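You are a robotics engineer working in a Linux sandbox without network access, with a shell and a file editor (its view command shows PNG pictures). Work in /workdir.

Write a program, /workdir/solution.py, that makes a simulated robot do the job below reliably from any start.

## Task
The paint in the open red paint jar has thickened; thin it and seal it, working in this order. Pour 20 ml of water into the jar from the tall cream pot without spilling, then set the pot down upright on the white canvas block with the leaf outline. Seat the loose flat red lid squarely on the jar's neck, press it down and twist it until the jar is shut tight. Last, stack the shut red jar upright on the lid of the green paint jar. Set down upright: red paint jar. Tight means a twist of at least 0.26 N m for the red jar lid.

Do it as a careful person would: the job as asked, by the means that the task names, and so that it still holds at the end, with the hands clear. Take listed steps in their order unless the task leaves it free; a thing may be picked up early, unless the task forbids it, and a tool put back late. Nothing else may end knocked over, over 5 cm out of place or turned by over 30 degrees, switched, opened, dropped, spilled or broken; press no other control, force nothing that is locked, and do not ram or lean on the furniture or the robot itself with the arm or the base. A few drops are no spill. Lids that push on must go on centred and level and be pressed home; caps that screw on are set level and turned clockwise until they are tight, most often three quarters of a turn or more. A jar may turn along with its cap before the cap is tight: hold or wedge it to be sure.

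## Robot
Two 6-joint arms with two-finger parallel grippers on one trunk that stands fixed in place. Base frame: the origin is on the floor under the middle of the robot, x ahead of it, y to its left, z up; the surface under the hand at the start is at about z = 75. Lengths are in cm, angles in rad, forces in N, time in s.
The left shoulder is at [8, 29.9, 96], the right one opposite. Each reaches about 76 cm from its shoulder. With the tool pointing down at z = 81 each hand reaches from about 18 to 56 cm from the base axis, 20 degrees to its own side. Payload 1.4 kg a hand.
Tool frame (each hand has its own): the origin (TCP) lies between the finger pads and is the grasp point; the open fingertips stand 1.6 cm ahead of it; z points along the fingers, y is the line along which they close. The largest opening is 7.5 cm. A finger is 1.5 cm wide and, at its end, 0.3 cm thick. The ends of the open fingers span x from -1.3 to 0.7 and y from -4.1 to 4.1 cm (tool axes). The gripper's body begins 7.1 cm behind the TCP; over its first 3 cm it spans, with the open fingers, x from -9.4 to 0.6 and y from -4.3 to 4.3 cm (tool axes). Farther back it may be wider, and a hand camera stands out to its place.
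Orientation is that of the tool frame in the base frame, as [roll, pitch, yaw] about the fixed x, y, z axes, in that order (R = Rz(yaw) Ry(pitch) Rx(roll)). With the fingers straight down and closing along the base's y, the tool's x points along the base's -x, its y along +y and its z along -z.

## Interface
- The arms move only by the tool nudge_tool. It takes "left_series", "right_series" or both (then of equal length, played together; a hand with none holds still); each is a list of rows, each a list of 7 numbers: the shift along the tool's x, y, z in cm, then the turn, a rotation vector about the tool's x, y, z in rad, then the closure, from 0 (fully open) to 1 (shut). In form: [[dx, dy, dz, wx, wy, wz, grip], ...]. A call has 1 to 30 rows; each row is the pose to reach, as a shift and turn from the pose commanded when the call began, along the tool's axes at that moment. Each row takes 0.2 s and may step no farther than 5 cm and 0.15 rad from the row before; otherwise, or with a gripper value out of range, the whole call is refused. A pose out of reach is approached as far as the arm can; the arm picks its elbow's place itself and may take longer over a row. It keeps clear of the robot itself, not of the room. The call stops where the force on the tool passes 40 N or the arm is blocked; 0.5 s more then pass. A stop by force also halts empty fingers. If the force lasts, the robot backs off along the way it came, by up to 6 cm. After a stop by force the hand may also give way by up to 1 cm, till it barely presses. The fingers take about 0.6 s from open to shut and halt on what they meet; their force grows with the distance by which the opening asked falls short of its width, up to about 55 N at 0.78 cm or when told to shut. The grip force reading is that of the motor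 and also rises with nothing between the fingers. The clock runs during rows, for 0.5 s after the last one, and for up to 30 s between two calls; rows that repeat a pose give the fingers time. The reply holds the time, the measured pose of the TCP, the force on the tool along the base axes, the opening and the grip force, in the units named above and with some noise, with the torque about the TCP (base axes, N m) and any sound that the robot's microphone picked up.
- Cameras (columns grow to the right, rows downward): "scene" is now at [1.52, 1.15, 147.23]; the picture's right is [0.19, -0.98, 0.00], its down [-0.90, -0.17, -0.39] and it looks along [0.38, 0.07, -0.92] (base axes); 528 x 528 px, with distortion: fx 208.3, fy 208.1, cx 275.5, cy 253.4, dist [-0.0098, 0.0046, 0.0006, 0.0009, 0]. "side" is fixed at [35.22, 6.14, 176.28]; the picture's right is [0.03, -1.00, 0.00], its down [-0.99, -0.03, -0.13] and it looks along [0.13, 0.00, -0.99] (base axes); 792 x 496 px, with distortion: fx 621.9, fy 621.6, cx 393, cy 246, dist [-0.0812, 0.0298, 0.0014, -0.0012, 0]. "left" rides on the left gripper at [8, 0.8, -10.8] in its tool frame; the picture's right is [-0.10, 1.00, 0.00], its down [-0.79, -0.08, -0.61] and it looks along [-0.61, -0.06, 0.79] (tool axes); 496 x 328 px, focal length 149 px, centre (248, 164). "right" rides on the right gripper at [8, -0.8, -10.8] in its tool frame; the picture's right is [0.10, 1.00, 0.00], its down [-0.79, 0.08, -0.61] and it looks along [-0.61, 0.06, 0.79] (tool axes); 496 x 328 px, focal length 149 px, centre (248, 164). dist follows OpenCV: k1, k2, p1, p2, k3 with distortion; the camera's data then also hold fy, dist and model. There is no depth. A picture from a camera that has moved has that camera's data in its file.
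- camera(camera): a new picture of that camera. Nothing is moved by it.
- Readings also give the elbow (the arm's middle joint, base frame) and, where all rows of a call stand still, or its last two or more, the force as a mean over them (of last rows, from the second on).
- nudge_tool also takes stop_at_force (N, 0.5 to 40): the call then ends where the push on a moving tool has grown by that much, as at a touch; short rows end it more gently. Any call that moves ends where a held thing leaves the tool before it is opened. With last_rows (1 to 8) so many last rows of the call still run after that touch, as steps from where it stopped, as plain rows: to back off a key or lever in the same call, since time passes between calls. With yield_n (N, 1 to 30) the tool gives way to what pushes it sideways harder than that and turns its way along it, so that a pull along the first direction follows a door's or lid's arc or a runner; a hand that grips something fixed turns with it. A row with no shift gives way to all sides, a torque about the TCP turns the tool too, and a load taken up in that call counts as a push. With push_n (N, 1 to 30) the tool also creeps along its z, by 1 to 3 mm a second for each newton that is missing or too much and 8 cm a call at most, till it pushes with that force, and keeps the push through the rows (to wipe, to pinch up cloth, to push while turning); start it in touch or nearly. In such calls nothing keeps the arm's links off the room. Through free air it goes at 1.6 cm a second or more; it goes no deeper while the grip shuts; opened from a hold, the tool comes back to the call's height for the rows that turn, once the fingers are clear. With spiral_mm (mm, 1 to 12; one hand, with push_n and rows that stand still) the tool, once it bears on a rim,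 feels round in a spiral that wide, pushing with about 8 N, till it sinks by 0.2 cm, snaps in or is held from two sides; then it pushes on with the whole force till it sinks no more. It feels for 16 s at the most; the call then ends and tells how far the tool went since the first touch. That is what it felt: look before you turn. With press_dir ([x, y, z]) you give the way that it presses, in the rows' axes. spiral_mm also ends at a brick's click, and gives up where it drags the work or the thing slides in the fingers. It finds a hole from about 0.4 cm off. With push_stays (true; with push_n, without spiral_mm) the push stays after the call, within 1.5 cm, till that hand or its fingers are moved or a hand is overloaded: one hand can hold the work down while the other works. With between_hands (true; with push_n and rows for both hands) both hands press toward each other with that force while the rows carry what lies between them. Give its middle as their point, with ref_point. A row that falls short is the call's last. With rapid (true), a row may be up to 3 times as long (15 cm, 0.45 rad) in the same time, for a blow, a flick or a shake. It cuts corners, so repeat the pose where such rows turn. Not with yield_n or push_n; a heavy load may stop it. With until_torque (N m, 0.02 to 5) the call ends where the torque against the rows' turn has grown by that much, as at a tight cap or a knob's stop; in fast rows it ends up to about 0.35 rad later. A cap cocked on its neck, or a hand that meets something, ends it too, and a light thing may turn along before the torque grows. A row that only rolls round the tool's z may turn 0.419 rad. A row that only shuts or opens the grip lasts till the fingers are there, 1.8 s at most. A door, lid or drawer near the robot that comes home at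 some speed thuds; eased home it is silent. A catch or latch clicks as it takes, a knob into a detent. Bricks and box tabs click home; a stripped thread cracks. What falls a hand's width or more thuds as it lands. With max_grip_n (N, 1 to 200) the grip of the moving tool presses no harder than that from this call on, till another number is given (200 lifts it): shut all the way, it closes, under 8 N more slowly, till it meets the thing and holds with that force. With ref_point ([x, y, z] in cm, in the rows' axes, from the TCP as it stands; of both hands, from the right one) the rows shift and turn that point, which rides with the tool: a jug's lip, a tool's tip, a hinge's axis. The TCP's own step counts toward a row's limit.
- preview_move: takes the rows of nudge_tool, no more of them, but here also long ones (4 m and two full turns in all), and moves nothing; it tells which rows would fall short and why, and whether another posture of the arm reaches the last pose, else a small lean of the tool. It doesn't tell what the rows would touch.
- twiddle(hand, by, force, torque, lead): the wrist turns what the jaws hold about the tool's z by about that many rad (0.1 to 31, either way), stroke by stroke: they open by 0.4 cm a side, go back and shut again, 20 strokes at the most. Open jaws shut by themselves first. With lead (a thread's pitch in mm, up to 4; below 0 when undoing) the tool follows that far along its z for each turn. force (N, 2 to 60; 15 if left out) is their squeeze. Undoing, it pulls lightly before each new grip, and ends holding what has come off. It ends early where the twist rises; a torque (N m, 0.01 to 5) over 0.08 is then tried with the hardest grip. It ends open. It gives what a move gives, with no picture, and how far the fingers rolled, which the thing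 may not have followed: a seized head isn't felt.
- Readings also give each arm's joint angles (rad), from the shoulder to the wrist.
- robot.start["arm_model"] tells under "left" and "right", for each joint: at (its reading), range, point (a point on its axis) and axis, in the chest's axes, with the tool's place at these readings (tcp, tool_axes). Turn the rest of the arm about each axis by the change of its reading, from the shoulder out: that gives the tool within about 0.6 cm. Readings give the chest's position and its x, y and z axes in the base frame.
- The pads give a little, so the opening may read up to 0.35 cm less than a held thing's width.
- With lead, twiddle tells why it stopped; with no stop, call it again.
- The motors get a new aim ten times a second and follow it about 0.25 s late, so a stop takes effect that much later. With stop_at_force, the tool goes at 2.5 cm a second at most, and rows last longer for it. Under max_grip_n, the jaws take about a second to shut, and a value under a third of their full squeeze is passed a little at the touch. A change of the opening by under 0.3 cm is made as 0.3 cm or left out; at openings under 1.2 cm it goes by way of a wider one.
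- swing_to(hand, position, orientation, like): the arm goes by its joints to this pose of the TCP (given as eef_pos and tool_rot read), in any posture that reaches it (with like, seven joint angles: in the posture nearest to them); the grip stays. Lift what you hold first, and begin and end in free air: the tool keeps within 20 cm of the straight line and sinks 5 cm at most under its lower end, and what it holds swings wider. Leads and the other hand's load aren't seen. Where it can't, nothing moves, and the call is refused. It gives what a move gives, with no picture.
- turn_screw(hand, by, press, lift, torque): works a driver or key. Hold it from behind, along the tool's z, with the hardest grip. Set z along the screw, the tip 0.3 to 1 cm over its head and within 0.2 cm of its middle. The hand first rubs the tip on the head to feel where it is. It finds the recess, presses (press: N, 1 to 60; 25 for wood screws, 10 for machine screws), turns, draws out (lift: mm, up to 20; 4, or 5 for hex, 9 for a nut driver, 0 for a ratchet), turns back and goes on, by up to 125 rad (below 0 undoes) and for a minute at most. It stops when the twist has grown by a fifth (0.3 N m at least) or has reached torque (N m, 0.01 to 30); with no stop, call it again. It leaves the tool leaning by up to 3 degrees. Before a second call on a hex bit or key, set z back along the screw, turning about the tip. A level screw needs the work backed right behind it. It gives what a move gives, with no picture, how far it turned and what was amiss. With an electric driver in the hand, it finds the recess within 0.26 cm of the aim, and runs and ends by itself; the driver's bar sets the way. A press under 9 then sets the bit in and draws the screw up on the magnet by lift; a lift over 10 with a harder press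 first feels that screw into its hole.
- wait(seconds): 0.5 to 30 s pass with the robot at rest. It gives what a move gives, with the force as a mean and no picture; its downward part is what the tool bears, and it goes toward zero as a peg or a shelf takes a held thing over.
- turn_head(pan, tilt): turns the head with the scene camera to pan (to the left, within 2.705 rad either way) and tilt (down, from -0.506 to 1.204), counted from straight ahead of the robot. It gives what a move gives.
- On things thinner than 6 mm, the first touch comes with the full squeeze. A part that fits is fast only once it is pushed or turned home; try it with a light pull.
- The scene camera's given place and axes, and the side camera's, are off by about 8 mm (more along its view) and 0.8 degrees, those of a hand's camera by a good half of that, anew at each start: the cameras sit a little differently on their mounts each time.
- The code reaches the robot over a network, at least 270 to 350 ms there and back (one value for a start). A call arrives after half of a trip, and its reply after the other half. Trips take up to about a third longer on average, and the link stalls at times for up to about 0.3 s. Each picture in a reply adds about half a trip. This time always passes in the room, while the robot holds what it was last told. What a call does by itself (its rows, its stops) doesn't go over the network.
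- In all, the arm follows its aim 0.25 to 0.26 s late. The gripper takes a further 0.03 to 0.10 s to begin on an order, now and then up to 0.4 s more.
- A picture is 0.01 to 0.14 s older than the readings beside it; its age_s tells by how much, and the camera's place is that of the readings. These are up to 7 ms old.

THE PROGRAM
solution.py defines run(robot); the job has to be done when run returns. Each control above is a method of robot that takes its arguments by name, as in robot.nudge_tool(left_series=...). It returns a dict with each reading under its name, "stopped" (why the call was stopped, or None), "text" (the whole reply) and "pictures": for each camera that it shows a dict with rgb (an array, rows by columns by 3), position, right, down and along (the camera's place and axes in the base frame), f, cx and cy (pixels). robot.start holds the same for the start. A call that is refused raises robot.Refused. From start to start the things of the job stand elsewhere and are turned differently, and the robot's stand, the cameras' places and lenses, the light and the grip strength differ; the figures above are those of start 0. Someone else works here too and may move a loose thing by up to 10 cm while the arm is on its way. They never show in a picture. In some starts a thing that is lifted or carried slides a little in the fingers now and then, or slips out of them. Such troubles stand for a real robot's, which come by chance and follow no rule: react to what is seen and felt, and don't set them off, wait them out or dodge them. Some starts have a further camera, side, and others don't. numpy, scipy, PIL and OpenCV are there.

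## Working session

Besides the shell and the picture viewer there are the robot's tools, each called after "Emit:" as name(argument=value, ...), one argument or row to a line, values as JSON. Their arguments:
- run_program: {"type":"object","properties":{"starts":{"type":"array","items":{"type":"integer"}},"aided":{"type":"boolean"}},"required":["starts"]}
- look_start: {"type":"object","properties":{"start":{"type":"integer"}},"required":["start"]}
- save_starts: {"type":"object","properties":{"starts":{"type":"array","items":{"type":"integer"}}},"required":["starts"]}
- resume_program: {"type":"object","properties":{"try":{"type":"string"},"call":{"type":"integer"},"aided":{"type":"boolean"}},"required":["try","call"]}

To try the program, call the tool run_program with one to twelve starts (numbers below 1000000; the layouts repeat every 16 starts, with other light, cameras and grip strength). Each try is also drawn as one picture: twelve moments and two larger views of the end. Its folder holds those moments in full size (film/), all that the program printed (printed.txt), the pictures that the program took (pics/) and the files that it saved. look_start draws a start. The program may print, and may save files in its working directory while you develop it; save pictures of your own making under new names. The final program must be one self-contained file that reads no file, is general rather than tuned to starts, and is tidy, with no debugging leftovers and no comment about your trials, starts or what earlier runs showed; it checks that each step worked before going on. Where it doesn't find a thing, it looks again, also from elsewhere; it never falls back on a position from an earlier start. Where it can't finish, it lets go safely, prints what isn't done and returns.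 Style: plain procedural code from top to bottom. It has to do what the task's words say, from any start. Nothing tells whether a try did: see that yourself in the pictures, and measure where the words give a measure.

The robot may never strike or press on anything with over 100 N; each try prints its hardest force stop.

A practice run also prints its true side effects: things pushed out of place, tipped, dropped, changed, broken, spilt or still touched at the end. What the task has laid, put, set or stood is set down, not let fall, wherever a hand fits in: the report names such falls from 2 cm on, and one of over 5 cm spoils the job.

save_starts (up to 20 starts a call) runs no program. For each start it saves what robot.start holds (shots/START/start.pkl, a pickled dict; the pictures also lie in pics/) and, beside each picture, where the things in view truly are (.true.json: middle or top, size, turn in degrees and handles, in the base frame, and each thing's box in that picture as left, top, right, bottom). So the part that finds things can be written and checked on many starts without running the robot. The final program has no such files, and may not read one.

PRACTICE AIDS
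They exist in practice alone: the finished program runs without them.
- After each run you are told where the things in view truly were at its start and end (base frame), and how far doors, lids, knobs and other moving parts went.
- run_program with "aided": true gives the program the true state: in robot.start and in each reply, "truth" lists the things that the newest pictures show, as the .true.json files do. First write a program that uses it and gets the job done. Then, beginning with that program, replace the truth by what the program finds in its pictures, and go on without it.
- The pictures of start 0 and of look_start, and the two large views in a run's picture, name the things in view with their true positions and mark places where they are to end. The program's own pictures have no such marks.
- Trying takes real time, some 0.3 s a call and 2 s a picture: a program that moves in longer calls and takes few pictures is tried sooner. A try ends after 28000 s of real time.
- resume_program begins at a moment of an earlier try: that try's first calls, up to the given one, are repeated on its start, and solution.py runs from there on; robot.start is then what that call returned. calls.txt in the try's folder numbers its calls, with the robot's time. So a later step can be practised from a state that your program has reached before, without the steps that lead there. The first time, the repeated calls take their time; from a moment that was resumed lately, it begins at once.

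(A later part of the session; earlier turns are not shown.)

```bash
cd /workdir && sed -n 560,1100p solution.py
```

```text
# ---------------------------------------------------------------- keeping clear

CHART_CORNER, CHART_END, CELL = np.array([0.0, -80.0]), np.array([100.0, 80.0]), 1 / 3
CLUTTER_HEIGHT, ARM_MARGIN = 14.0, 1.0


def solid(foot, height, radius=0.0, half=(0.0, 0.0), yaw=0.0):
    """An upright box with rounded corners; without `half` sizes, a cylinder."""
    return SimpleNamespace(foot=np.array(foot, float), height=height, radius=radius, half=half, yaw=yaw)


def trunk():
    """The robot's beam, mast and shoulders, with the margin that its controller keeps."""
    margin = world.body_margin
    return [solid((4, 0, 81 - margin), 9.5 + 2 * margin, 2 + margin, half=(10, 42)), solid((0, 0, 0), 160, 6 + margin),
            solid((6, 30, 83), 18, 6.5 + margin), solid((6, -30, 83), 18, 6.5 + margin)]


def gap_to(body, points):
    """Signed distance of points from a solid."""
    local = (points - body.foot) @ about(2, body.yaw)
    aside = length(np.maximum(abs(local[..., :2]) - body.half, 0)) - body.radius
    over = abs(local[..., 2] - body.height / 2) - body.height / 2
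    return np.hypot(np.maximum(aside, 0), np.maximum(over, 0)) + np.minimum(np.maximum(aside, over), 0)


def hand_balls(arm, opening):
    """Balls [x, y, z, radius] in the tool frame that cover the fingers, the gripper's body and its camera."""
    balls = []
    for z, back, radius in ((1.3, -0.6, 0.3), (0, -1.1, 0.4), (-1.5, -2.4, 0.6), (-3, -3.9, 0.8),
                            (-4.5, -5.4, 1.1), (-6.2, -7.8, 1.4)):
        balls += [(x, side * (opening / 2 + radius), z, radius)
                  for x in np.linspace(0.65 - radius, back, 2 + int(-back / 2)) for side in (1, -1)]
    balls += [(x, y, -8.6, 1.7) for x in (-8, -5.6, -3.2, -0.8) for y in (-3, 0, 3)]
    balls += [(-4.4, 0, z, 3.1) for z in (-11.5, -14.5, -17.5)] + [(x, 0, -12.3, 0.8) for x in (0, 2, 4, 6)]
    return np.array(balls + [(8.6, -0.8 * arm.sign, -12.1, 1.7)])


def load_balls(load):
    """Small balls [x, y, z, radius] in the tool frame along the wall of a round thing that is held."""
    thing = load.thing
    wall = np.array([(thing.radius - 0.3) * way + z * UP
                     for way in AROUND[::4] for z in np.linspace(0.3, thing.height - 0.3, 2 + int(thing.height / 3))])
    return np.c_[load.foot + wall @ tool_axes(0, load.pitch), np.full(len(wall), 0.3)]


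def make_load(thing, pitch, grip):
    """A thing standing upright in a hand of that pitch, its foot (in the tool frame) `grip` under the TCP."""
    return SimpleNamespace(thing=thing, pitch=pitch, foot=-grip * UP @ tool_axes(0, pitch), width=2 * thing.radius)


def arm_balls(arm, joints, opening, load=None):
    """Balls [x, y, z, radius] that cover the forearm, the hand and what it holds, for one posture or many."""
    elbow, forearm_end, wrist, position, axes = skeleton(arm, joints)
    balls = np.r_[hand_balls(arm, opening), load_balls(load)] if load else hand_balls(arm, opening)
    slope, out = joints[..., 1:4].sum(-1)[..., None], level_way(arm.sign * joints[..., 0])
    motor = wrist + 5.3 * (np.sin(slope) * UP - np.cos(slope) * out)
    links = np.stack([*np.linspace(elbow, forearm_end, 6)[1:], (forearm_end + motor) / 2, motor], -2)
    centres = np.concatenate([links, position[..., None, :] + balls[:, :3] @ np.swapaxes(axes, -1, -2)], -2)
    radii = np.broadcast_to(np.r_[[4.5] * 5, 4, 3.7, balls[:, 3]], centres.shape[:-1])
    return np.concatenate([centres, radii[..., None]], -1)


def mate_of(arm):
    return world.left if arm is world.right else world.right


def mate_balls(arm):
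    """The other arm's balls, with the margin that the robot's controller keeps."""
    mate = mate_of(arm)
    return arm_balls(mate, mate.joints, mate.opening, mate.load) + (0, 0, 0, ARM_MARGIN)


def held(thing):
    """The arm that holds a thing, or None."""
    return next((arm for arm in world.arms if arm.load and arm.load.thing is thing), None)


def solids(*but):
    """The trunk and the things that stand about, except for those named."""
    return trunk() + [thing for thing in THINGS if thing.foot is not None and not held(thing) and thing not in but]


def map_value(chart, points):
    """Values of a chart of the table at points."""
    cells = np.moveaxis((points[..., :2] - CHART_CORNER) / CELL, -1, 0)
    return ndimage.map_coordinates(chart, cells, order=1, mode="nearest")


def clearance(balls, bodies, others=None):
    """The least gap (up to 4 cm) of each set of balls to the table, the clutter, the solids and other balls."""
    centres, radii = balls[..., :3], balls[..., 3]
    gaps = centres[..., 2] - TABLE + np.where(radii < 0.5, 2.0, 0.0)
    gaps = np.minimum(gaps, np.maximum(map_value(world.clutter, centres), centres[..., 2] - TABLE - CLUTTER_HEIGHT))
    for body in bodies:
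        gaps = np.minimum(gaps, gap_to(body, centres))
    if others is not None:
        others = others.reshape(-1, 4)
        apart = cdist(centres.reshape(-1, 3), others[:, :3]) - others[:, 3]
        gaps = np.minimum(gaps, apart.min(1).reshape(gaps.shape))
    return np.minimum((gaps - radii).min(-1), 4.0)


def merits(arm, sequences, bodies, opening, load=None, others=None):
    """A score up to 2 for each sequence of poses: negative where it is out of reach or too close to something."""
    joints, room = joints_for(arm, sequences)
    room = room.min(-1)
    scores = np.full(room.shape, -9.0)
    reached = room > 0.04
    if reached.any():
        gaps = clearance(arm_balls(arm, joints[reached], opening, load), bodies, others).min(-1)
        scores[reached] = np.where(gaps > 0.7, np.minimum(gaps, 3) / 3 + np.minimum(room[reached], 0.3) / 0.3, -9)
    return scores


def candidate_ways(arm, here, goal):
    """Waypoints to try between two poses: the direct way, higher ways and detours, then scattered poses."""
    rises, detours = choices((0, 1.5, 3, 5, 7, 10, 14, 18), (0, -5, 5, -10, 10, -15, 15))
    aside = np.r_[level_way(heading_of(goal - here) + np.pi / 2), 0, 0]
    for n in np.argsort(rises * (4 if arm.load else 1) + 0.8 * abs(detours), kind="stable"):
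        z = min(here[2], goal[2]) + rises[n]
        ends = [moved(here, up=max(z - here[2], 0)), moved(goal, up=max(z - goal[2], 0))]
        direct = route(arm, ends)
        vias = [direct[int(part * len(direct))] + detours[n] * aside for part in (0.3, 0.7) if detours[n]]
        yield [ends[0], *vias, ends[1]]
    direct, random = route(arm, [here, goal]), np.random.default_rng(0)
    for spread in np.linspace(0.3, 1.5, 300):
        offset = spread * random.normal(size=5) * (8, 8, 5, 0.6, 0 if arm.load else 0.3)
        yield [moved(direct[random.integers(len(direct))] + offset, up=max(-2 * offset[2], 0))]


def find_way(arm, goal, others):
    """Waypoints of a way to a pose that is clear of things and of other balls, or None."""
    here, bodies, best, least = pose_of(arm), solids(), None, 1.2
    for vias in candidate_ways(arm, here, goal):
        poses = route(arm, [here, *vias, goal])
        path, room = joints_for(arm, poses)
        if room[1:].min() > min(0, room[0]) - 0.01 and not (arm.load and over_edge(poses)):
            gaps = clearance(arm_balls(arm, path, arm.opening, arm.load), bodies, others)
            steps = 0.4 * np.arange(len(gaps))
            wanted = np.minimum(np.minimum(gaps[0] + steps, gaps[-1] + steps[::-1]) - 0.5, 1.6 if arm.load else 2.0)
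            if (wanted - gaps).max() < least:
                best, least = [*vias, goal], (wanted - gaps).max()
            if least <= 0:
                break
    return best


def travel(arm, goal, speed=14.0):
    """Go to a pose by a clear way; with a load, rather round things than over them."""
    way = find_way(arm, goal, mate_balls(arm))
    if not way:
        raise Trouble(f"the {arm.name} hand has no clear way to {np.round(goal[:3], 1)}")
    glide(arm, *way, speed=speed)


def over_edge(poses):
    """Whether a way comes closer to the table's edge than its ends lie."""
    margins = map_value(world.table, poses)
    return margins.min() < min(margins[0], margins[-1], 5) - 1


def parking_pose(arm):
    return np.array([22, -44 * arm.sign, 98, -0.7 * arm.sign, 1.25])


def park(arm):
    if miss_of(arm, parking_pose(arm)) > 2:
        travel(arm, parking_pose(arm), speed=18)


# ---------------------------------------------------------------- taking things and setting them down

APPROACH, CARRYING_HEIGHT, CARRYING_SPEED = 7.5, 1.3, 7.0


def lookout(arm, thing, near):
    """A pose close to `near` from which the hand's camera looks down on a thing with nothing in between."""
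    top, load, spread = thing.foot + thing.height * UP, arm.load, np.hypot(*thing.half)
    heading, back, rise, pitch = choices(np.r_[HEADINGS, near[3]], (-6, -3, 0, 4, 8), (4, 6, 8) if load else (6, 8),
                                         [load.pitch] if load else (0.8, 1.0, 1.3, np.pi / 2))
    places = top + (rise[:, None] + spread) * UP - back[:, None] * level_way(heading)
    poses = placing_pose(load, places, heading) if load else poses_at(places, heading, pitch)
    axes = tool_axes(heading, pitch)
    eyes = poses[:, :3] + axes @ arm.mount[0]
    flatness = np.maximum(0.8 - np.arctan2(eyes[:, 2] - top[2], length(eyes[:, :2] - top[:2])), 0)
    costs = (2 * abs(wrapped(heading - near[3])) + abs(pitch - near[4]) + 0.2 * length(eyes - top)
             + (3 if load else 4 + 20 * flatness) * flatness)
    lowest = thing.foot + UP if thing is JAR and not load else top
    nearest = lowest + (thing.radius + spread) * level_way(heading_of(eyes - top))
    middle, edge = [((point - eyes)[:, None] @ axes @ arm.mount[1])[:, 0] for point in (top, nearest)]
    usable = np.flatnonzero((middle[:, 1] < -(0.1 + 0.02 * spread) * middle[:, 2]) & (edge[:, 1] > -1.03 * edge[:, 2]))
    for n in usable[np.argsort(costs[usable])]:
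        lines = np.linspace(top + outline(thing.radius, thing.half, thing.yaw)[0][::4], eyes[n], 20)[1:]
        screens = solids(thing) + ([solid(places[n], load.thing.height, load.thing.radius)] if load else [])
        hidden = np.min([gap_to(body, lines) for body in screens], (0, 1)) < 0.2
        if (hidden.mean() < (0.4 if thing is CANVAS else 0.1)
                and merits(arm, poses[n, None, None], solids(), arm.opening, load, mate_balls(arm))[0] > 0.8):
            return poses[n]
    raise Trouble(f"the {arm.name} hand can't get a look at the {thing.name}")


def sight(arm, thing, near=None):
    """Look closely at a thing and correct its place.  Returns the view."""
    if not mate_of(arm).load:
        park(mate_of(arm))
    near = np.r_[thing.foot, heading_of(thing.foot - arm.base), 1.0] if near is None else near
    thing.doubts.append((thing.foot, 0.85))
    travel(arm, lookout(arm, thing, near), CARRYING_SPEED if arm.load else 14)
    pause()
    view = look(arm.name)
    steps = np.arange(-2, 3) if thing in (CANVAS, POT) else np.zeros(1)
    yaws, rises = thing.yaw + 0.05 * steps * (thing is CANVAS), 0.35 * steps * (thing is POT)
    fits = [(*locate(view, thing, thing.foot + rise * UP, 3.2, yaw), yaw) for yaw, rise in zip(yaws, rises)]
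    foot, score, yaw = max(fits, key=lambda fit: fit[1])
    if score < (0.2 if thing.rims is RING else 0.33):
        raise Trouble(f"the {thing.name} isn't where it was")
    thing.doubts = [(place, trust) for place, trust in thing.doubts if not trust]
    thing.foot, thing.yaw = at_height(foot, thing.foot[2]), yaw
    return view


def check_still_there(arm, thing):
    """Make sure at the last moment that the hand's camera sees no bare wood where a thing should be."""
    view = look(arm.name)
    rim, outward = outline(thing.radius, thing.half, thing.yaw)
    places = thing.foot + min(thing.height, 1.6) * UP + np.linspace(0, rim - 1.3 * outward, 5)[1:]
    seen = colours_of(view.rgb)
    share = sample(np.float32(seen.wood & (seen.bluer < 0.09)), project(view, places)).mean()
    if share > 0.12:
        raise Trouble(f"the {thing.name} isn't where it was")


def nearest_arms(place):
    return sorted(world.arms, key=lambda arm: length(place - arm.base))


def drawn_back(poses, share=1.0, slant=np.pi / 2):
    """Poses on the way by which the fingers come to a thing or leave it, along them but no steeper than `slant`."""
    way = tool_axes(poses[..., 3], np.minimum(poses[..., 4], slant))[..., 2]
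    return poses_at(poses[..., :3] - share * APPROACH * way, poses[..., 3], poses[..., 4])


def placing_pose(load, foot, heading):
    """The pose in which a load stands upright at `foot`."""
    return poses_at(foot - tool_axes(heading, load.pitch) @ load.foot, heading, load.pitch)


def carried_foot(arm):
    position, axes = forward(arm, arm.joints)
    return position + axes @ arm.load.foot


def handholds(arm, load, feet, leaving=False):
    """Merits, by place and heading, of taking up a load that stands at one of `feet`, or of leaving it there."""
    thing, poses = load.thing, placing_pose(load, np.array(feet)[:, None], HEADINGS)
    way = [drawn_back(poses, share, np.pi / 2 if leaving else thing.slant) for share in (0, 0.5, 1)]
    free = merits(arm, np.stack(way, 2), solids(thing), thing.opening)
    laden = merits(arm, moved(poses, up=2)[:, :, None], solids(thing), load.width, load)
    awkward = 0.1 * abs(wrapped(HEADINGS - heading_of(poses[..., :3] - arm.base)))
    return np.minimum(free, laden) + 0.2 - awkward


def pot_drop(arm):
    """How much lower than reckoned the hand's camera sees the held pot end: at the first strong edge down its wall."""
    view, drops, foot = look(arm.name), np.arange(-1.6, 3.5, 0.04), carried_foot(arm)
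    ways = level_way(heading_of(view.position - foot) + np.linspace(-0.6, 0.6, 25))
    wall = foot + POT.radius * ways - drops[:, None, None] * UP
    blue = sample_finely(np.log(view.rgb[..., 2:] + np.float32(20)), project(view, wall))[..., 0]
    steps = abs(np.median(ndimage.gaussian_filter1d(blue, 3, axis=0, order=1), 1))
    first = drops[steps > np.clip(0.3 * steps.max(), 0.012, 0.02)].min(initial=drops[-1])
    return drops[np.argmax(steps * (abs(drops - first) < 0.5))]


def check_hold(arm):
    """Make sure that the pot sits between the fingers as it did when it was gripped."""
    slide = pot_drop(arm) - arm.load.drop
    if slide > 0.4:
        arm.load.foot = arm.load.foot - slide * UP @ forward(arm, arm.joints)[1]
        raise Trouble(f"the pot has slid by {slide:.1f} cm between the fingers")


def pick_up(arm, load, heading):
    """Take a thing in the planned way and lift it a little."""
    thing = load.thing
    set_jaws(arm, thing.opening)
    sight(arm, thing, placing_pose(load, thing.foot, heading))
    grasp = placing_pose(load, thing.foot, heading)
    travel(arm, drawn_back(grasp, 1, thing.slant))
    if thing is not JAR:
        check_still_there(arm, thing)
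    glide(arm, drawn_back(grasp, 0.6, thing.slant), speed=6)
    settle(arm, drawn_back(grasp, 0.6, thing.slant))
    glide(arm, grasp, speed=4)
    if settle(arm, grasp) > 0.8:
        raise Trouble(f"the {arm.name} hand didn't get to the {thing.name}")
    if not grip(arm, load.width):
        raise Trouble(f"the {arm.name} hand missed the {thing.name}")
    position, axes = forward(arm, arm.joints)
    load.foot, load.pitch = (thing.foot - position) @ axes * (1, 0, 1), pose_of(arm)[4]
    arm.load, arm.weight = load, thing.weight
    load.drop = pot_drop(arm) if thing is POT else 0.0
    glide(arm, moved(pose_of(arm), up=CARRYING_HEIGHT), speed=3)
    if thing is POT:
        check_hold(arm)


def lands_at(arm, pose):
    """Lower the load to a pose and press lightly.  Returns whether something bears it there."""
    glide(arm, moved(pose, up=0.2), speed=2)
    settle(arm, moved(pose, up=0.2), within=0.25, tries=2)
    bear(arm, -3)
    landed = pose_of(arm)[2] > pose[2] - 0.7
    bear(arm, 0 if landed else arm.load.thing.weight)
    return landed


def set_down(arm, foot, heading):
    """Stand what the hand holds at `foot`, let go and draw back."""
    thing, pose = arm.load.thing, placing_pose(arm.load, foot, heading)
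    raised = foot[2] > TABLE + 1
    over = moved(pose, up=CARRYING_HEIGHT + 1.3 * raised)
    travel(arm, over, CARRYING_SPEED)
    settle(arm, over)
    if thing is POT and raised:
        check_still_there(arm, CANVAS)
    if not any(lands_at(arm, moved(pose, up=-0.8 * n)) for n in range(1 if raised else 5)):
        glide(arm, over, speed=4)
        raise Trouble(f"nothing took the weight of the {thing.name}")
    arm.load, thing.foot = None, foot
    set_jaws(arm, thing.opening)
    glide(arm, *[drawn_back(pose_of(arm), share) for share in (0.5, 1)], speed=5)


def bare_spots(thing, gap=3.0):
    """Places on the table within reach where a thing can stand with that gap all round."""
    spots = plane_grid((10, -60), (70, 60), 2, TABLE).reshape(-1, 3)
    gaps = np.min([map_value(world.bare, spots), *(gap_to(body, spots + 0.5 * UP) for body in solids(thing))], 0)
    return spots[gaps > thing.radius + gap]


def best_move(thing, start, feet, yaw=None):
    """The best way to carry a thing from `start`, or from the hand that has it, to one of `feet`, or None.

    The first of `feet` is preferred, and with `yaw` a way that leaves the thing turned so.
    """
    holder, best = held(thing) if start is None else None, None
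    for arm in [holder] if holder else world.arms:
        for load in [arm.load] if holder else [make_load(thing, pitch, thing.grip) for pitch in thing.pitches]:
            taking = np.full(len(HEADINGS), 2.0) if holder else handholds(arm, load, [start])[0]
            if taking.max() < 0:
                continue
            leaving = handholds(arm, load, feet, leaving=True) - 0.12 * length(feet - feet[0])[:, None]
            scores = taking[:, None, None] + leaving + 2
            if yaw is not None:
                askew = abs(wrapped(thing.yaw + HEADINGS - HEADINGS[:, None] - yaw))
                scores = scores - np.maximum(askew - 0.2, 0)[:, None]
            scores[(taking < 0)[:, None, None] | (leaving < -5)] = -9
            i, n, j = np.unravel_index(scores.argmax(), scores.shape)
            if scores.max() > (best.score if best else -9):
                best = SimpleNamespace(score=scores.max(), arm=arm, load=load,
                                       taking=HEADINGS[i], foot=feet[n], leaving=HEADINGS[j])
    return best


def take_for(thing, feet, yaw=None):
    """Get a thing into a hand that can stand it at one of `feet`, if need be via a bare spot.  Returns the move."""
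    start = None if held(thing) else thing.foot
    move = best_move(thing, start, np.array(feet), yaw)
    if not move:
        here, spots = pose_of(held(thing))[:3] if held(thing) else thing.foot, bare_spots(thing)
        for spot in spots[np.argsort(length(spots - at_height(here, TABLE)) + 0.5 * length(spots - feet[0]))[:120:2]]:
            if best_move(thing, start, spot[None]) and best_move(thing, spot, np.array(feet)):
                bring(thing, [spot])
                move = best_move(thing, thing.foot, np.array(feet), yaw)
                break
    if not move:
        raise Trouble(f"no hand can bring the {thing.name} to {np.round(feet[0], 1)}")
    if not held(thing):
        pick_up(move.arm, move.load, move.taking)
    return move


def bring(thing, feet, yaw=None):
    """Stand a thing at one of `feet`.  Returns the arm that did it."""
    move = take_for(thing, feet, yaw)
    set_down(move.arm, move.foot, move.leaving)
    return move.arm


# ---------------------------------------------------------------- surveying the table

def colours_of(rgb):
    """Where a picture is red, green, pale, white, wooden and plainly wooden, and how reddish, blue and light it is."""
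    red, blue = tints(cv2.GaussianBlur(rgb, (0, 0), 0.7))
    wood = wood_mask(rgb)
    light = np.log(rgb[..., 1] + 8.0)
    redder, bluer, lighter = [image - (np.median(image[wood]) if wood.any() else 0) for image in (red, blue, light)]
    pale, faded = (abs(red) < 0.22) & (blue > -0.33), np.where(rgb[..., 0] > 243, 0.5, 1.0)
    return SimpleNamespace(
        red=(red > 0.4 * faded) & (red + blue > 0.25 * faded), green=red < -0.2,
        pale=pale, white=pale & ((lighter > 0.21) | (rgb[..., 1] > 245)),
        wood=wood, plain=wood & (abs(bluer) < 0.22) & (lighter < 0.3), bluer=bluer, light=light,
        reddish=np.clip((redder + bluer - 0.1) / 0.3, 0, 1) * np.clip((red - 0.2) / 0.2, 0, 1))


def chart_points(z=TABLE):
    return plane_grid(CHART_CORNER, CHART_END, CELL, z)


def charted(view, image, height=0.0):
    """A picture drawn onto the level plane at that height over the table."""
    return sample(image.astype(np.float32), project(view, chart_points(TABLE + height)))


def mean_between(chart, inner, outer, half=(0.0, 0.0), yaw=0.0):
    """A chart's mean at these distances round each cell, or round a rectangle centred there."""
    size = CELL * np.ceil((outer + np.hypot(*half)) / CELL)
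    local = plane_grid((-size, -size), (size + CELL / 2, size + CELL / 2), CELL, 0) @ about(2, yaw)
    distance = length(np.maximum(abs(local[..., :2]) - half, 0))
    kernel = (distance >= inner) & (distance <= outer)
    return cv2.filter2D(chart, -1, kernel / kernel.sum())


def hull_of(pixels, shape):
    hull = cv2.convexHull(np.round(pixels).astype(np.int32))
    return cv2.fillConvexPoly(np.zeros(shape[:2], np.uint8), hull, 1) > 0


def covered_by(view, bodies, margin):
    """The pixels that solids cover in a picture."""
    mask = np.zeros(view.rgb.shape[:2], bool)
    for body in bodies:
        rim = outline(0 if any(body.half) else 1, np.add(body.half, body.radius), body.yaw)
        rim = body.foot + rim[0] * (1 if any(body.half) else body.radius) + margin * rim[1]
        pixels = project(view, np.r_[rim, rim + body.height * UP])
        if pixels.min() > -1e4:
            mask |= hull_of(pixels, mask.shape)
    return mask


def robot_solids():
    """The trunk and the arms."""
    bodies = trunk()
    for arm in world.arms:
        upper = np.c_[np.linspace(arm.base, skeleton(arm, arm.joints)[0], 6), np.full(6, 6.0)]
        bodies += [solid(ball[:3] - ball[3] * UP, 2 * ball[3], ball[3])
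                   for ball in np.r_[upper, arm_balls(arm, arm.joints, arm.opening, arm.load)]]
    return bodies


def place_scores(view, seen, thing):
    """How much (up to about 1) the colours round each cell fit a thing standing there, and the turn that fits best."""
    if thing is CANVAS:
        known = charted(view, ~covered_by(view, robot_solids(), 0.0), thing.height)
        white = known * charted(view, seen.white * 1.0 - seen.wood, thing.height)
        scores = np.array([sum(sign * mean_between(white, *band, thing.half, yaw)
                               / (mean_between(known, *band, thing.half, yaw) + 0.15)
                               for sign, band in ((0.7, (0, 0)), (-0.5, (0.5, 2)))) for yaw in HEADINGS[:18]])
        return scores.max(0), HEADINGS[scores.argmax(0)]
    if thing is POT:
        scores = (mean_between(charted(view, seen.pale, thing.height), 0, 3.4)
                  - mean_between(charted(view, seen.white, thing.height), 0, 2.7))
    elif thing is JAR and not world.capped:
        red = charted(view, seen.reddish * ~covered_by(view, [body for body in solids() if body is LID], 1.0), 3.9)
        scores = 1.3 * mean_between(red, 0, 2.7) - 4 * mean_between(red, 4.8, 6)
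    else:
        colour = charted(view, seen.green if thing is GREEN else seen.red, thing.height)
        light = charted(view, seen.light, thing.height)
        uneven = np.sqrt(abs(mean_between(light ** 2, 0, 1.6) - mean_between(light, 0, 1.6) ** 2))
        scores = mean_between(colour, 0, 2.1) - mean_between(colour, 3.3, 4.3) - 2 * uneven
    return scores, np.full(scores.shape, thing.yaw)


def search(view, thing):
    """Look for a thing all over the table within the hands' reach.  Returns whether it was found."""
    points, found = chart_points(), []
    reach = np.min([length(points[..., :2] - arm.base[:2]) for arm in world.arms], 0)
    scores, yaws = place_scores(view, colours_of(view.rgb), thing)
    scores = scores * (world.table > 0) * (reach < 72)
    for place, trust in thing.doubts:
        scores[length(points - place) < (8 if thing is CANVAS else 3)] *= trust
    while scores.max() > 0.52 and len(found) < 12:
        n = np.unravel_index(scores.argmax(), scores.shape)
        foot, rim = locate(view, thing, points[n], 1.5, yaws[n])
        if thing is CANVAS:
            found.append((scores[n] - reach[n] / 100, points[n], yaws[n]))
        elif thing is JAR and not world.capped:
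            found.append((scores[n], points[n], yaws[n]))
        elif rim > 0.3:
            found.append((scores[n] + rim, foot, yaws[n]))
        scores[length(points - points[n]) < (12 if thing is CANVAS else 2)] = 0
    if found:
        _, thing.foot, thing.yaw = max(found, key=lambda entry: entry[0])
    return bool(found)


def chart_table(view):
    """Chart how far each cell lies within the table's top, which is the hull of the wood in a picture."""
    wood = ndimage.binary_opening(charted(view, wood_mask(view.rgb)) > 0.5, iterations=3)
    world.table = CELL * ndimage.distance_transform_edt(hull_of(np.argwhere(wood)[:, ::-1], wood.shape))


def chart_clutter(view):
    """Chart how far each cell is from other things on the table, and from anything but bare table in plain view."""
    robot, things = covered_by(view, robot_solids(), 2.0), covered_by(view, solids()[len(trunk()):], 2.0)
    table = hull_of(project(view, chart_points()[world.table > 0]), robot.shape)
    strange = table & ~colours_of(view.rgb).plain & ~robot & ~things
    clutter = np.any([ndimage.binary_opening(charted(view, strange, z) > 0.5, iterations=4) for z in (0, 3, 6)], 0)
    world.clutter = CELL * ndimage.distance_transform_edt(~clutter) if clutter.any() else np.full(clutter.shape, 99.0)
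    world.bare = CELL * ndimage.distance_transform_edt((world.table > 0) & ~clutter & (charted(view, ~robot) > 0.99))


def align_head(view, close_views):
    """Correct the head camera's pose so that it shows the round things where the hands' cameras saw them."""
    tops, pixels = [], []
    chart_table(view)
    for thing in (LID, POT, GREEN):
        if search(view, thing):
            off_middle = [length(project(close, thing.foot) - close.middle * (1, 0.6)) for close in close_views]
            fits = [locate(close_views[n], thing, thing.foot, reach=4.0) for n in np.argsort(off_middle)[:5]]
            foot, score = max(fits, key=lambda fit: fit[1])
            if score > 0.5:
                tops.append(foot + thing.height * UP)
                pixels.append(project(view, thing.foot + thing.height * UP))
    world.head_error = least_squares(head_misses, np.zeros(6), loss="soft_l1", args=(view, tops, pixels)).x


def head_misses(error, view, points, pixels):
    """How far, each against its usual size, the points miss their pixels and the head camera is off its given pose."""
    world.head_error = error
    place_view(view)
    misses = [project(view, point) - pixel for point, pixel in zip(points, pixels)]
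    return np.r_[np.ravel(misses) / 0.7, error / (0.6, 0.6, 1.0, 0.012, 0.012, 0.012)]


def viewpoints(arm):
    """Poses from which a hand's camera sees the table from many sides."""
    reach, bearing, heading, pitch, z = np.array([
        (34, 0.35, 0.0, 1.45, 93), (40, 0.6, 0.95, 1.3, 91), (38, 0.75, -0.95, 1.4, 92), (53, 0.7, 0.0, 0.95, 91),
        (41, 0.6, -0.8, 0.9, 91), (42, 0.5, 0.7, 0.9, 91), (42, 0.85, 0.0, 1.5, 90)]).T
```

```bash
cd /workdir && sed -n 1100,1640p solution.py
```

```text
        (41, 0.6, -0.8, 0.9, 91), (42, 0.5, 0.7, 0.9, 91), (42, 0.85, 0.0, 1.5, 90)]).T
    places = at_height(arm.base, 0) + reach[:, None] * level_way(arm.sign * bearing) + z[:, None] * UP
    return poses_at(places, arm.sign * (bearing + heading), pitch)


def sweep_to(arm, pose):
    """Go to a pose by the joints' shortest way, high over the table."""
    follow(arm, aims_for(arm, timed(arm, np.linspace(arm.joints, joints_for(arm, pose)[0], 12), 16)))


def overview(pan=0.0):
    note(world.robot.turn_head(pan=pan, tilt=1.0))
    return look("scene")


def hand_views():
    """Pictures of the table from each hand's viewpoints in turn."""
    for arm in world.arms:
        for pose in viewpoints(arm):
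            sweep_to(arm, pose)
            pause()
            yield look(arm.name)
        sweep_to(arm, parking_pose(arm))


def survey(things):
    """Find things on the table, from elsewhere if need be, and chart the rest."""
    for arm in world.arms:
        park(arm)
    first = overview()
    chart_table(first)
    for thing in things:
        thing.foot = None
    for view in chain([first], map(overview, (-0.5, 0.5)), hand_views()):
        missing = [thing.name for thing in things if thing.foot is None and not search(view, thing)]
        if not missing:
            break
    for arm in world.arms:
        park(arm)
    chart_clutter(first)
    if missing:
        raise Trouble("not found: " + ", ".join(missing))
    if POT in things and gap_to(CANVAS, POT.foot + UP) < 0:
        POT.foot = POT.foot + CANVAS.height * UP


# ---------------------------------------------------------------- pouring

TILTS = np.array([0.0, 0.3, 0.6, 0.9, 1.1, 1.3, 1.47])
MOUTH = 2.1                                 # the outer radius of the jar's rim


def pouring_poses(load, foot, heading, swing, tilt, gap=0.0):
    """Poses that tip the pot over the jar at `foot`, till its wall is `gap` off the near rim and its lip mid-mouth."""
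    tilt = np.asarray(tilt, float)
    heading = heading - swing * np.interp(tilt, (0, 0.9), (1, 0))
    gap, overhang = gap + np.interp(tilt, (0, 1.1), (1.4, 0)), np.interp(tilt, (0, 1.1), (5.7, 2.15))
    ahead = overhang * np.sin(tilt) - gap * np.cos(tilt) - MOUTH
    up = overhang * np.cos(tilt) + gap * np.sin(tilt) + JAR.height
    lip = foot + ahead[..., None] * level_way(heading) + up[..., None] * UP
    in_hand = load.foot + np.array([POT.radius, 0, POT.height]) @ tool_axes(0, load.pitch)
    return poses_at(lip - tool_axes(heading, load.pitch + tilt) @ in_hand, heading, load.pitch + tilt)


def watching_pose(arm, foot, side, others):
    """A pose from which the camera looks level at the jar from that side, clear of the other arm's balls, or None."""
    distance, height, askew, pitch = choices((15, 18, 21, 24), (4.0, 5.5), (-0.75, -0.55, 0.55, 0.75), (0.5, 0.65, 0.8))
    eyes = foot + distance[:, None] * level_way(side) + height[:, None] * UP
    poses = poses_at(eyes - tool_axes(side + np.pi + askew, pitch) @ arm.mount[0], side + np.pi + askew, pitch)
    scores = merits(arm, poses[:, None], solids(JAR) + [solid(foot, JAR.height, JAR.radius + 1)], 0.0, others=others)
    lines = np.linspace(foot + 2 * UP + 2.5 * AROUND[::12, None], eyes, 12)
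    clear = np.min([gap_to(body, lines) for body in solids(JAR, POT)], (0, 1, 2)) > 0.3
    usable = clear & (scores > 1.2) & (poses[:, 2] > TABLE + 3.3)
    scores = usable * (scores + 4 - distance * np.cos(askew) / 6 - height / 10)
    return poses[scores.argmax()] if scores.max() > 0 else None


def pouring_plan(pourer, load, foot, bare):
    """How to pour into the jar at `foot` while the other hand watches, from near heading `bare` if given; or None."""
    headings, swings = choices(HEADINGS, (-0.8, -0.4, 0.0, 0.4, 0.8))
    poses = pouring_poses(load, foot, headings[:, None], swings[:, None], TILTS)
    scores = merits(pourer, poses, solids(JAR, POT), load.width, load) - 0.1 * abs(swings)
    for n in np.argsort(-scores)[:min(4, (scores > 1.0).sum())]:
        others = arm_balls(pourer, joints_for(pourer, poses[n])[0], load.width, load) + (0, 0, 0, ARM_MARGIN)
        sides = headings[n] + np.array([0.7, -0.7, 0.95, -0.95, 0.5, -0.5])
        if bare is not None:
            askew = abs(wrapped(sides - bare))
            sides = sides[np.argsort(askew)][:(askew < 0.55).sum()]
        for side in sides:
            watching = watching_pose(mate_of(pourer), foot, side, others)
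            if watching is not None:
                return SimpleNamespace(pourer=pourer, load=load, foot=foot, heading=headings[n], swing=swings[n],
                                       side=side, watching=watching)
    return None


def work_spots(capper):
    """Bare spots for the jar, those first that suit both the hand that will cap it and the other one."""
    spots = bare_spots(JAR)
    misfit = (abs(length(spots[:, :2] - capper.base[:2]) - 41)
              + abs(length(spots[:, :2] - mate_of(capper).base[:2]) - 47))
    return spots[np.argsort(misfit)[:80]]


def canvas_places():
    """Places on the canvas for the pot, the middle first."""
    along, across = choices((0, -1.5, 1.5, -3, 3), (0, -1.3, 1.3))
    return CANVAS.foot + np.c_[along, across, np.full(len(along), CANVAS.height)] @ about(2, CANVAS.yaw).T


def plan_pouring():
    """Choose the hand and grip for the pot and the place and turn for the jar, as it stands if that will do."""
    options, spots = [], work_spots(nearest_arms(LID.foot)[0])
    for arm in world.arms:
        for pitch in POT.pitches[:3]:
            load = make_load(POT, pitch, POT.grip)
            taking, leaving = handholds(arm, load, [POT.foot])[0], handholds(arm, load, canvas_places(), leaving=True)
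            score = taking.max() + max(leaving.max(), 0) - pitch - length(CANVAS.foot - arm.base) / 100
            if taking.max() > 0.8:
                options += [(score + bonus, arm, load, HEADINGS[taking.argmax()], feet, bare)
                            for bonus, feet, bare in ((1.0, [JAR.foot], JAR.yaw), (0.0, spots, None))]
    for _, arm, load, taking, feet, bare in sorted(options, key=lambda option: -option[0]):
        for foot in feet:
            plan = pouring_plan(arm, load, foot, bare)
            if plan:
                plan.taking, plan.ready = taking, bare is not None
                return plan
    raise Trouble("no way to pour from the pot into the jar")


# ---------------------------------------------------------------- watching the jar fill

HEIGHTS = np.arange(1.1, 3.4, 0.02)
WANTED, ENOUGH = 20.0, 18.5                 # the last step of the tilt brings up to a few ml
FLOW = 500.0                                # the most that leaves the pot for each rad of further tilt
BORE = 24.0                                 # the jar's inner cross-section, in square cm


def jar_shift(view):
    """How far, across the view and up, a level picture shows the jar's red ring and paint from where they should be."""
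    across = level_way(heading_of(view.position - JAR.foot) + np.pi / 2)
    aside, up = choices(np.arange(-4, 4, 0.06), np.arange(-0.7, 0.7, 0.02))
    feet = JAR.foot + aside[:, None] * across + up[:, None] * UP
    ends = np.array([-2.85, 2.85, -2.25, 2.25])[:, None] * across
    points = np.r_[ends * 1.08 + 1.2 * UP, np.r_[ends, 2.45 * AROUND[::2]] + 4.7 * UP]
    over, red, under = [sample(tints(view.rgb)[0], project(view, feet[:, None] + points + rise * UP))
                        for rise in (0.45, 0, -0.45)]
    ridges = red - np.maximum(over, under)
    outer_and_inner = np.c_[red[:, :4], np.maximum(ridges[:, 4:8], 0)]
    scores = ridges[:, 8:].mean(1) + outer_and_inner @ np.tile((-0.2, -0.2, 0.2, 0.2), 2)
    n = scores.argmax()
    if abs(aside[n]) > 1.1 or ridges[n, 8:].mean() < 0.08:
        raise Trouble("the red jar isn't where it was")
    return feet[n] - JAR.foot


def watch(arm, shift):
    """A picture by the watching hand, placed so that it shows the jar where the pouring hand found it."""
    view = look(arm.name)
    view.position = view.position - shift
    return view


def liquid_level(view):
    """The height at which the liquid meets the dark back of the label, seen through the jar's bare side."""
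    ways = level_way(heading_of(JAR.foot - view.position) + np.linspace(-0.75, 0.75, 31))
    wall = JAR.foot + 2.7 * ways + HEIGHTS[:, None, None] * UP
    glow = sample_finely(view.rgb.astype(np.float32), project(view, wall)) @ (2, -1, 0)
    darkest = np.argsort(glow[HEIGHTS > 3].mean(0))[:18]
    steps = -ndimage.gaussian_filter1d(np.median(glow[:, darkest], 1), 3, axis=0, order=1)
    near = steps * (abs(HEIGHTS - HEIGHTS[steps.argmax()]) < 0.2)
    return np.average(HEIGHTS, weights=np.maximum(near - 0.4 * near.max(), 0))


def gauge(view):
    """Reckon what has been poured from how far the level has risen."""
    level = liquid_level(view)
    if not world.levels or level < np.mean(world.levels) + 0.05:
        world.levels.append(level)
    world.poured = BORE * (level - np.mean(world.levels))


def rest_on_rim(arm, plan):
    """Lower the tilted pot till its wall lies lightly on the jar's rim.  Returns the gap that is then reckoned.

    Weak flow runs back along the pot's wall; the rim leads it into the jar.
    """
    path, gap = (JAR.foot, plan.heading, plan.swing), 1.0
    settle(arm, pouring_poses(arm.load, *path, 1.1, gap), tries=2)
    for tilt in np.linspace(1.11, 1.17, 8):
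        glide(arm, pouring_poses(arm.load, *path, tilt, max(gap - 0.35, -0.6)), speed=6, slack=True)
        tilt = pose_of(arm)[4] - arm.load.pitch
        off = pose_of(arm) - pouring_poses(arm.load, *path, tilt)
        gap = off[:3] @ (np.sin(tilt) * UP - np.cos(tilt) * level_way(plan.heading))
    return gap


def pour(plan):
    """Tip the held pot step by step till the level in the jar has risen by 20 ml."""
    arm, watcher = plan.pourer, mate_of(plan.pourer)
    path = (JAR.foot, plan.heading, plan.swing)
    travel(arm, pouring_poses(arm.load, *path, 0, gap=1.2), CARRYING_SPEED)
    set_jaws(watcher, 0)
    travel(watcher, plan.watching)
    pause(1.0)
    shift = jar_shift(look(watcher.name))
    check_hold(arm)
    try:
        glide(arm, *pouring_poses(arm.load, *path, TILTS[1:5], gap=1.2), speed=10)
        pause()
        gauge(watch(watcher, shift))
        poses = pouring_poses(arm.load, *path, np.arange(1.18, 1.85, 0.005), rest_on_rim(arm, plan) - 0.05)
        joints, room = joints_for(arm, poses)
        free = (room > 0) & (clearance(arm_balls(arm, joints, arm.opening), solids(JAR), mate_balls(arm)) > -0.5)
        aims, n = aims_for(arm, joints[np.logical_and.accumulate(free)], slack=True), 0
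        while world.poured < ENOUGH:
            n += int(np.clip((WANTED - world.poured) / (0.005 * FLOW), 1, 4))
            if n >= len(aims):
                raise Trouble("no more water comes from the pot")
            follow(arm, aims[n:n + 1])
            pause(2.5)
            gauge(watch(watcher, shift))
            if world.poured > WANTED - 5:
                pause(4.0)                  # let the trickle end and the liquid come to rest
                gauge(watch(watcher, shift))
    finally:
        if arm.load:
            tilts = TILTS[TILTS < pose_of(arm)[4] - arm.load.pitch - 0.05][::-1]
            glide(arm, *pouring_poses(arm.load, *path, np.r_[tilts, 0], gap=1.2), speed=12)
    print(f"poured {world.poured:.0f} ml")
    park(watcher)


# ---------------------------------------------------------------- shutting the jar

SEAT = 4.9                                  # the height of the shut lid's lower edge over the jar's foot
STROKE = np.linspace(1.7, -1.7, 7)          # the hand's headings in a clockwise stroke, from the arm's bearing
TIGHT = 0.6                                 # N m to be read: the twist asked for, the wrists' friction and a reserve


def twist_merits(arm, feet):
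    """Merits of making a whole stroke on the lid of the jar at each of `feet`."""
    headings = heading_of(feet - arm.base)[:, None] + STROKE
    return merits(arm, poses_at(feet[:, None] + 8 * UP, headings, np.pi / 2), solids(JAR, LID), LID.opening)


def take_lid():
    """Take the lid from above, with a hand that can twist it on.  Lid and jar are moved first where that needs it."""
    load = lid_hold() if world.capped else make_load(LID, np.pi / 2, LID.grip)
    for _ in range(3):
        holds = {arm.name: handholds(arm, load, [load.thing.foot])[0] for arm in world.arms}
        arms = [arm for arm in nearest_arms(JAR.foot) if holds[arm.name].max() > 0]
        for arm in arms:
            if twist_merits(arm, JAR.foot[None])[0] > 1.1 and meeting(arm):
                pick_up(arm, load, HEADINGS[holds[arm.name].argmax()])
                return arm
        spots = [spot for arm in arms or nearest_arms(JAR.foot) for spot in work_spots(arm)
                 if twist_merits(arm, spot[None])[0] > 1.5]
        if spots:
            bring(JAR if arms else load.thing, spots[:20])
    raise Trouble("no hand reaches both the lid and the jar from above")


def touch_down(arm, pose):
    """Lower the held lid from just over a pose till it bears lightly.  Returns where its foot then is."""
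    bear(arm, LID.weight)
    glide(arm, np.r_[pose_of(arm)[:2], pose[2] + 0.5, pose[3:]], moved(pose, up=0.5), speed=3)
    settle(arm, moved(pose, up=0.5), within=0.1, tries=2)
    glide(arm, moved(pose, up=-0.1), speed=1.5)
    bear(arm, -4)
    return carried_foot(arm)


def find_mouth(arm):
    """Where the jar's mouth is, from the red ring that shows beside the lid while that rests on the rim."""
    lid = solid(carried_foot(arm), LID.height, LID.radius)
    guess = at_height(JAR.foot, lid.foot[2] - JAR.height)
    foot, score = locate(look(arm.name), JAR, guess, reach=0.4, screens=[lid])
    return (foot if score > 0.1 else guess) + JAR.height * UP


def seat_lid(arm):
    """Rest the lid off-centre on the jar's rim, then set it down round the middle till it sinks over the neck."""
    heading = heading_of(JAR.foot - arm.base) + STROKE[0]
    for spread in (0.07, 0.1, 0.13, 0.07, 0.16):
        view = sight(arm, JAR, poses_at(JAR.foot, heading, np.pi / 2))
        position, axes = forward(arm, arm.joints)
        foot, score = locate(view, LID, carried_foot(arm), reach=1.0)
        if score > 0.2:
            arm.load.foot = (foot - position) @ axes
        beside = placing_pose(arm.load, JAR.foot + JAR.height * UP + 1.1 * level_way(heading), heading)
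        travel(arm, moved(beside, up=2), CARRYING_SPEED)
        if abs(touch_down(arm, beside)[2] - JAR.foot[2] - JAR.height) < 0.9:
            mouth, drift = find_mouth(arm), np.zeros(3)
            for n in range(8):
                wanted = mouth + spread * np.sqrt(n) * level_way(2.4 * n)
                miss = touch_down(arm, placing_pose(arm.load, wanted - drift, heading)) - wanted
                if miss[2] < -0.4:
                    return
                drift += 0.4 * at_height(miss, 0)
        bear(arm, LID.weight)
        glide(arm, moved(pose_of(arm), up=2), speed=3)
    raise Trouble("the lid doesn't go down over the neck")


def screw_on(arm):
    """Press the seated lid and turn it most of the way down its thread; the hand then has the jar by its lid."""
    bear(arm, -8)
    JAR.foot = at_height(carried_foot(arm), TABLE)
    poses = placing_pose(arm.load, carried_foot(arm), heading_of(JAR.foot - arm.base) + STROKE)
    arm.load.foot = arm.load.foot + (0, 0, carried_foot(arm)[2] - TABLE - 0.3)
    arm.load.thing = JAR
    set_capped(True)
    glide(arm, *poses[1:], speed=15, slack=True)
    bear(arm, 0)


def lid_hold():
    """The jar, held from above by its lid."""
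    load = make_load(JAR, np.pi / 2, SEAT + LID.grip)
    load.width = 2 * LID.radius
    return load


def set_capped(capped):
    """With its lid on, the jar is one thing with it."""
    world.capped, LID.foot = capped, None
    JAR.height, JAR.rims = (SEAT + LID.height, [(LID.radius, SEAT + LID.height, SEAT, 1)]) if capped else (6.0, RING)


def meeting(capper):
    """Where to lift the jar by its lid, and a level pose in which the other hand can then take its body; or None."""
    holder, bodies = mate_of(capper), solids(JAR)
    shifts = np.stack(choices(np.arange(-18, 19, 3), np.arange(-18, 19, 3), (9.0, 10.5, 12.0)), 1)
    for foot in JAR.foot + shifts[np.argsort(length(shifts[:, :2]) + 4 * shifts[:, 2])]:
        holds = poses_at(foot + 1.7 * UP, HEADINGS, 0.1)
        twists = placing_pose(lid_hold(), foot, HEADINGS[:, None] + (0.8, 0.35, -0.1, -0.6))
        coming = np.stack([moved(holds, back=share * APPROACH) for share in (0, 0.5, 1)], 1)
        scores = np.minimum(merits(holder, coming, bodies, FULL_OPENING) + 0.3,
                            merits(capper, twists, bodies, LID.opening))
        for n in np.argsort(-scores)[:(scores > 1.3).sum() * (map_value(world.table, foot[None])[0] > 6)]:
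            others = arm_balls(capper, joints_for(capper, twists[n])[0], LID.opening).reshape(-1, 4)
            balls = arm_balls(holder, joints_for(holder, holds[n])[0], FULL_OPENING)
            gaps = cdist(balls[:, :3], others[:, :3]) - balls[:, 3:] - others[:, 3]
            if gaps[(balls[:, 3:] > 1.5) | (others[:, 3] > 1.5)].min() > 2:
                waiting = arm_balls(capper, joints_for(capper, twists[n, 0])[0], LID.opening, lid_hold())
                if find_way(holder, coming[n, -1], waiting + (0, 0, 0, ARM_MARGIN + 0.5)):
                    return foot, holds[n]
    return None


def twist(capper, foot, heading):
    """Turn the lid by one stroke while the other hand holds the jar.  Returns the twist that is read at its end."""
    holder, turned, torque = mate_of(capper), 0.0, 0.0
    while turned < 1.4 and torque < TIGHT:
        turned += 0.06 if torque > 0.25 else 0.14
        glide(capper, placing_pose(capper.load, foot, heading - turned), speed=4, slack=True)
        pause()
        torque = (capper.torque[2] - holder.torque[2]) / 2
    bear(capper, JAR.weight)
    return torque


def tighten(capper):
    """Lift the jar by its lid, hold its body with the other hand and twist till the lid is tight."""
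    holder, place = mate_of(capper), meeting(capper)
    if not place:
        raise Trouble("the hands can't meet at the jar")
    foot, hold = place
    first = placing_pose(capper.load, foot, hold[3] + 0.8)
    set_jaws(holder, FULL_OPENING)
    capper.weight = JAR.weight
    glide(capper, moved(pose_of(capper), up=CARRYING_HEIGHT), speed=3)
    travel(capper, first, CARRYING_SPEED)
    settle(capper, first)
    travel(holder, moved(hold, back=APPROACH))
    glide(holder, moved(hold, back=4.5), speed=5)
    settle(holder, moved(hold, back=4.5))
    glide(holder, hold, speed=4)
    for _ in range(6):
        settle(holder, hold, within=0.25)
        if not grip(holder, 2 * JAR.radius):
            if holder.opening < 2 * JAR.radius:
                set_capped(False)
                capper.load, capper.weight = make_load(LID, np.pi / 2, LID.grip), LID.weight
            raise Trouble(f"the {holder.name} hand missed the jar")
        torque = twist(capper, foot, first[3])
        set_jaws(holder, FULL_OPENING)
        if torque >= TIGHT:
            print(f"the lid is tight: {torque:.2f} N m read")
            glide(holder, moved(pose_of(holder), back=APPROACH), speed=5)
            return park(holder)
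        glide(capper, first, speed=12, slack=True)
        settle(capper, first)
    raise Trouble("the lid doesn't get tight")


# ---------------------------------------------------------------- the job

def wake_up():
    """Clear the view, then find out from pictures of the table where the hands and cameras truly are."""
    for arm in world.arms:
        if pose_of(arm)[2] < 95:
            sweep_to(arm, pose_of(arm) + (-3, 0, 7, 0, 0))
        sweep_to(arm, parking_pose(arm))
    views = []
    for _ in range(2):
        views += hand_views()
        if calibrate(views):
            return align_head(overview(), views)
    raise Trouble("the pictures of the table don't agree")


def check_canvas():
    """Make sure from close by that the canvas found is the one with the leaf."""
    if not may_show_leaf(sight(nearest_arms(CANVAS.foot)[0], CANVAS), CANVAS):
        CANVAS.doubts.append((CANVAS.foot, 0.0))
        raise Trouble("that canvas shows no leaf")


def find_bare_side(arm):
    """Look at the jar from two sides for the heading of the middle of its side that has no label."""
    fits, bearing = 0, heading_of(JAR.foot - arm.base)
    for aside in (-0.8, 0.8):
        view = sight(arm, JAR, poses_at(JAR.foot, bearing + aside, 1.0))
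        fits = fits + bare_side_fits(view, JAR.foot)
    JAR.yaw = heading_of(np.exp(4 * (fits - fits.max())) @ AROUND)


def ready_jar():
    """Stand the jar where it can be filled, its bare side towards the watching hand.  Returns the plan for pouring."""
    arm = nearest_arms(JAR.foot)[0]
    for _ in range(4):
        find_bare_side(arm)
        plan = plan_pouring()
        if plan.ready:
            return plan
        arm = bring(JAR, [plan.foot], plan.side)
    raise Trouble("the jar can't be stood ready for pouring")


def thin_paint():
    if world.poured < WANTED - 2.5:
        check_canvas()
        plan = ready_jar()
        sight(plan.pourer, JAR)
        pick_up(plan.pourer, plan.load, plan.taking)
        pour(plan)
    if abs(world.poured - WANTED) > 2.5:
        print(f"the level shows {world.poured:.0f} ml instead of {WANTED:.0f} ml")


def pot_is_away():
    """Whether the pot stands wholly on the canvas."""
    inside = abs((POT.foot - CANVAS.foot) @ about(2, CANVAS.yaw))[:2] < np.subtract(CANVAS.half, POT.radius - 0.5)
    return inside.all() and not held(POT)


def put_pot_away():
    arm = nearest_arms(POT.foot)[0] if pot_is_away() else bring(POT, canvas_places())
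    sight(arm, POT)
    if not pot_is_away():
        raise Trouble("the pot doesn't stand wholly on the canvas")


def shut_jar():
    arm = take_lid()
    if not world.capped:
        seat_lid(arm)
        screw_on(arm)
    tighten(arm)


def stack_jar():
    move = take_for(JAR, [GREEN.foot + GREEN.height * UP])
    sight(move.arm, GREEN, placing_pose(move.arm.load, move.foot, move.leaving))
    set_down(move.arm, GREEN.foot + GREEN.height * UP, move.leaving)
    sight(move.arm, JAR)
    if length(JAR.foot[:2] - GREEN.foot[:2]) > 1.5:
        raise Trouble("the red jar doesn't stand in the middle of the green lid")


def back_off(arm):
    """Take an empty hand away from whatever it is at."""
    arm.weight = 0.0
    if arm.closure > 0 and arm.opening > 1:
        bear(arm, 0)
        set_jaws(arm, FULL_OPENING)
    if pose_of(arm)[2] < 92:
        for back, up in ((8, 0), (5, 0), (2, 4), (0, 6)):
            joints, room = joints_for(arm, moved(pose_of(arm), up, back))
            if room > 0 and clearance(arm_balls(arm, joints, arm.opening), trunk()) > -0.5:
                return glide(arm, moved(pose_of(arm), up, back), speed=5, slack=True)


def put_back(arm):
    """Stand what a hand holds where it came from, or else on the nearest bare spot."""
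    thing = arm.load.thing
    spots = bare_spots(thing, gap=2.0)
    bring(thing, [thing.foot, *spots[np.argsort(length(spots - thing.foot))[:15]]])


def make_safe():
    """Put down what is held and clear both hands, the empty ones first."""
    for arm in sorted(world.arms, key=lambda arm: arm.load is not None):
        for action in (put_back, put_back) * bool(arm.load) + (back_off, park):
            try:
                if bool(arm.load) == (action is put_back):
                    action(arm)
            except (Trouble, world.robot.Refused) as trouble:
                print(trouble)


def run(robot):
    steps = [(thin_paint, "pouring 20 ml of water into the red jar", THINGS),
             (put_pot_away, "standing the pot on the leaf canvas", THINGS),
             (shut_jar, "shutting the red jar tight", [LID, JAR, GREEN]),
             (stack_jar, "stacking the red jar on the green jar", [JAR, GREEN])]
    troubles, calibrated, surveyed = 0, False, False
    world.robot = robot
    world.left, world.right = world.arms = [make_arm(name, robot.start) for name in ("left", "right")]
    while steps and troubles < 8:
        step, _, things = steps[0]
        try:
            if not calibrated:
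                wake_up()
                calibrated = True
            if not surveyed:
                survey([thing for thing in things if not (thing is LID and world.capped) and not held(thing)])
                surveyed = True
            step()
            steps.pop(0)
        except (Trouble, robot.Refused) as trouble:
            print(trouble)
            troubles, surveyed = troubles + 1, False
            make_safe()
    make_safe()
    print("not done: " + "; ".join(text for _, text, _ in steps) if steps else "done")
```

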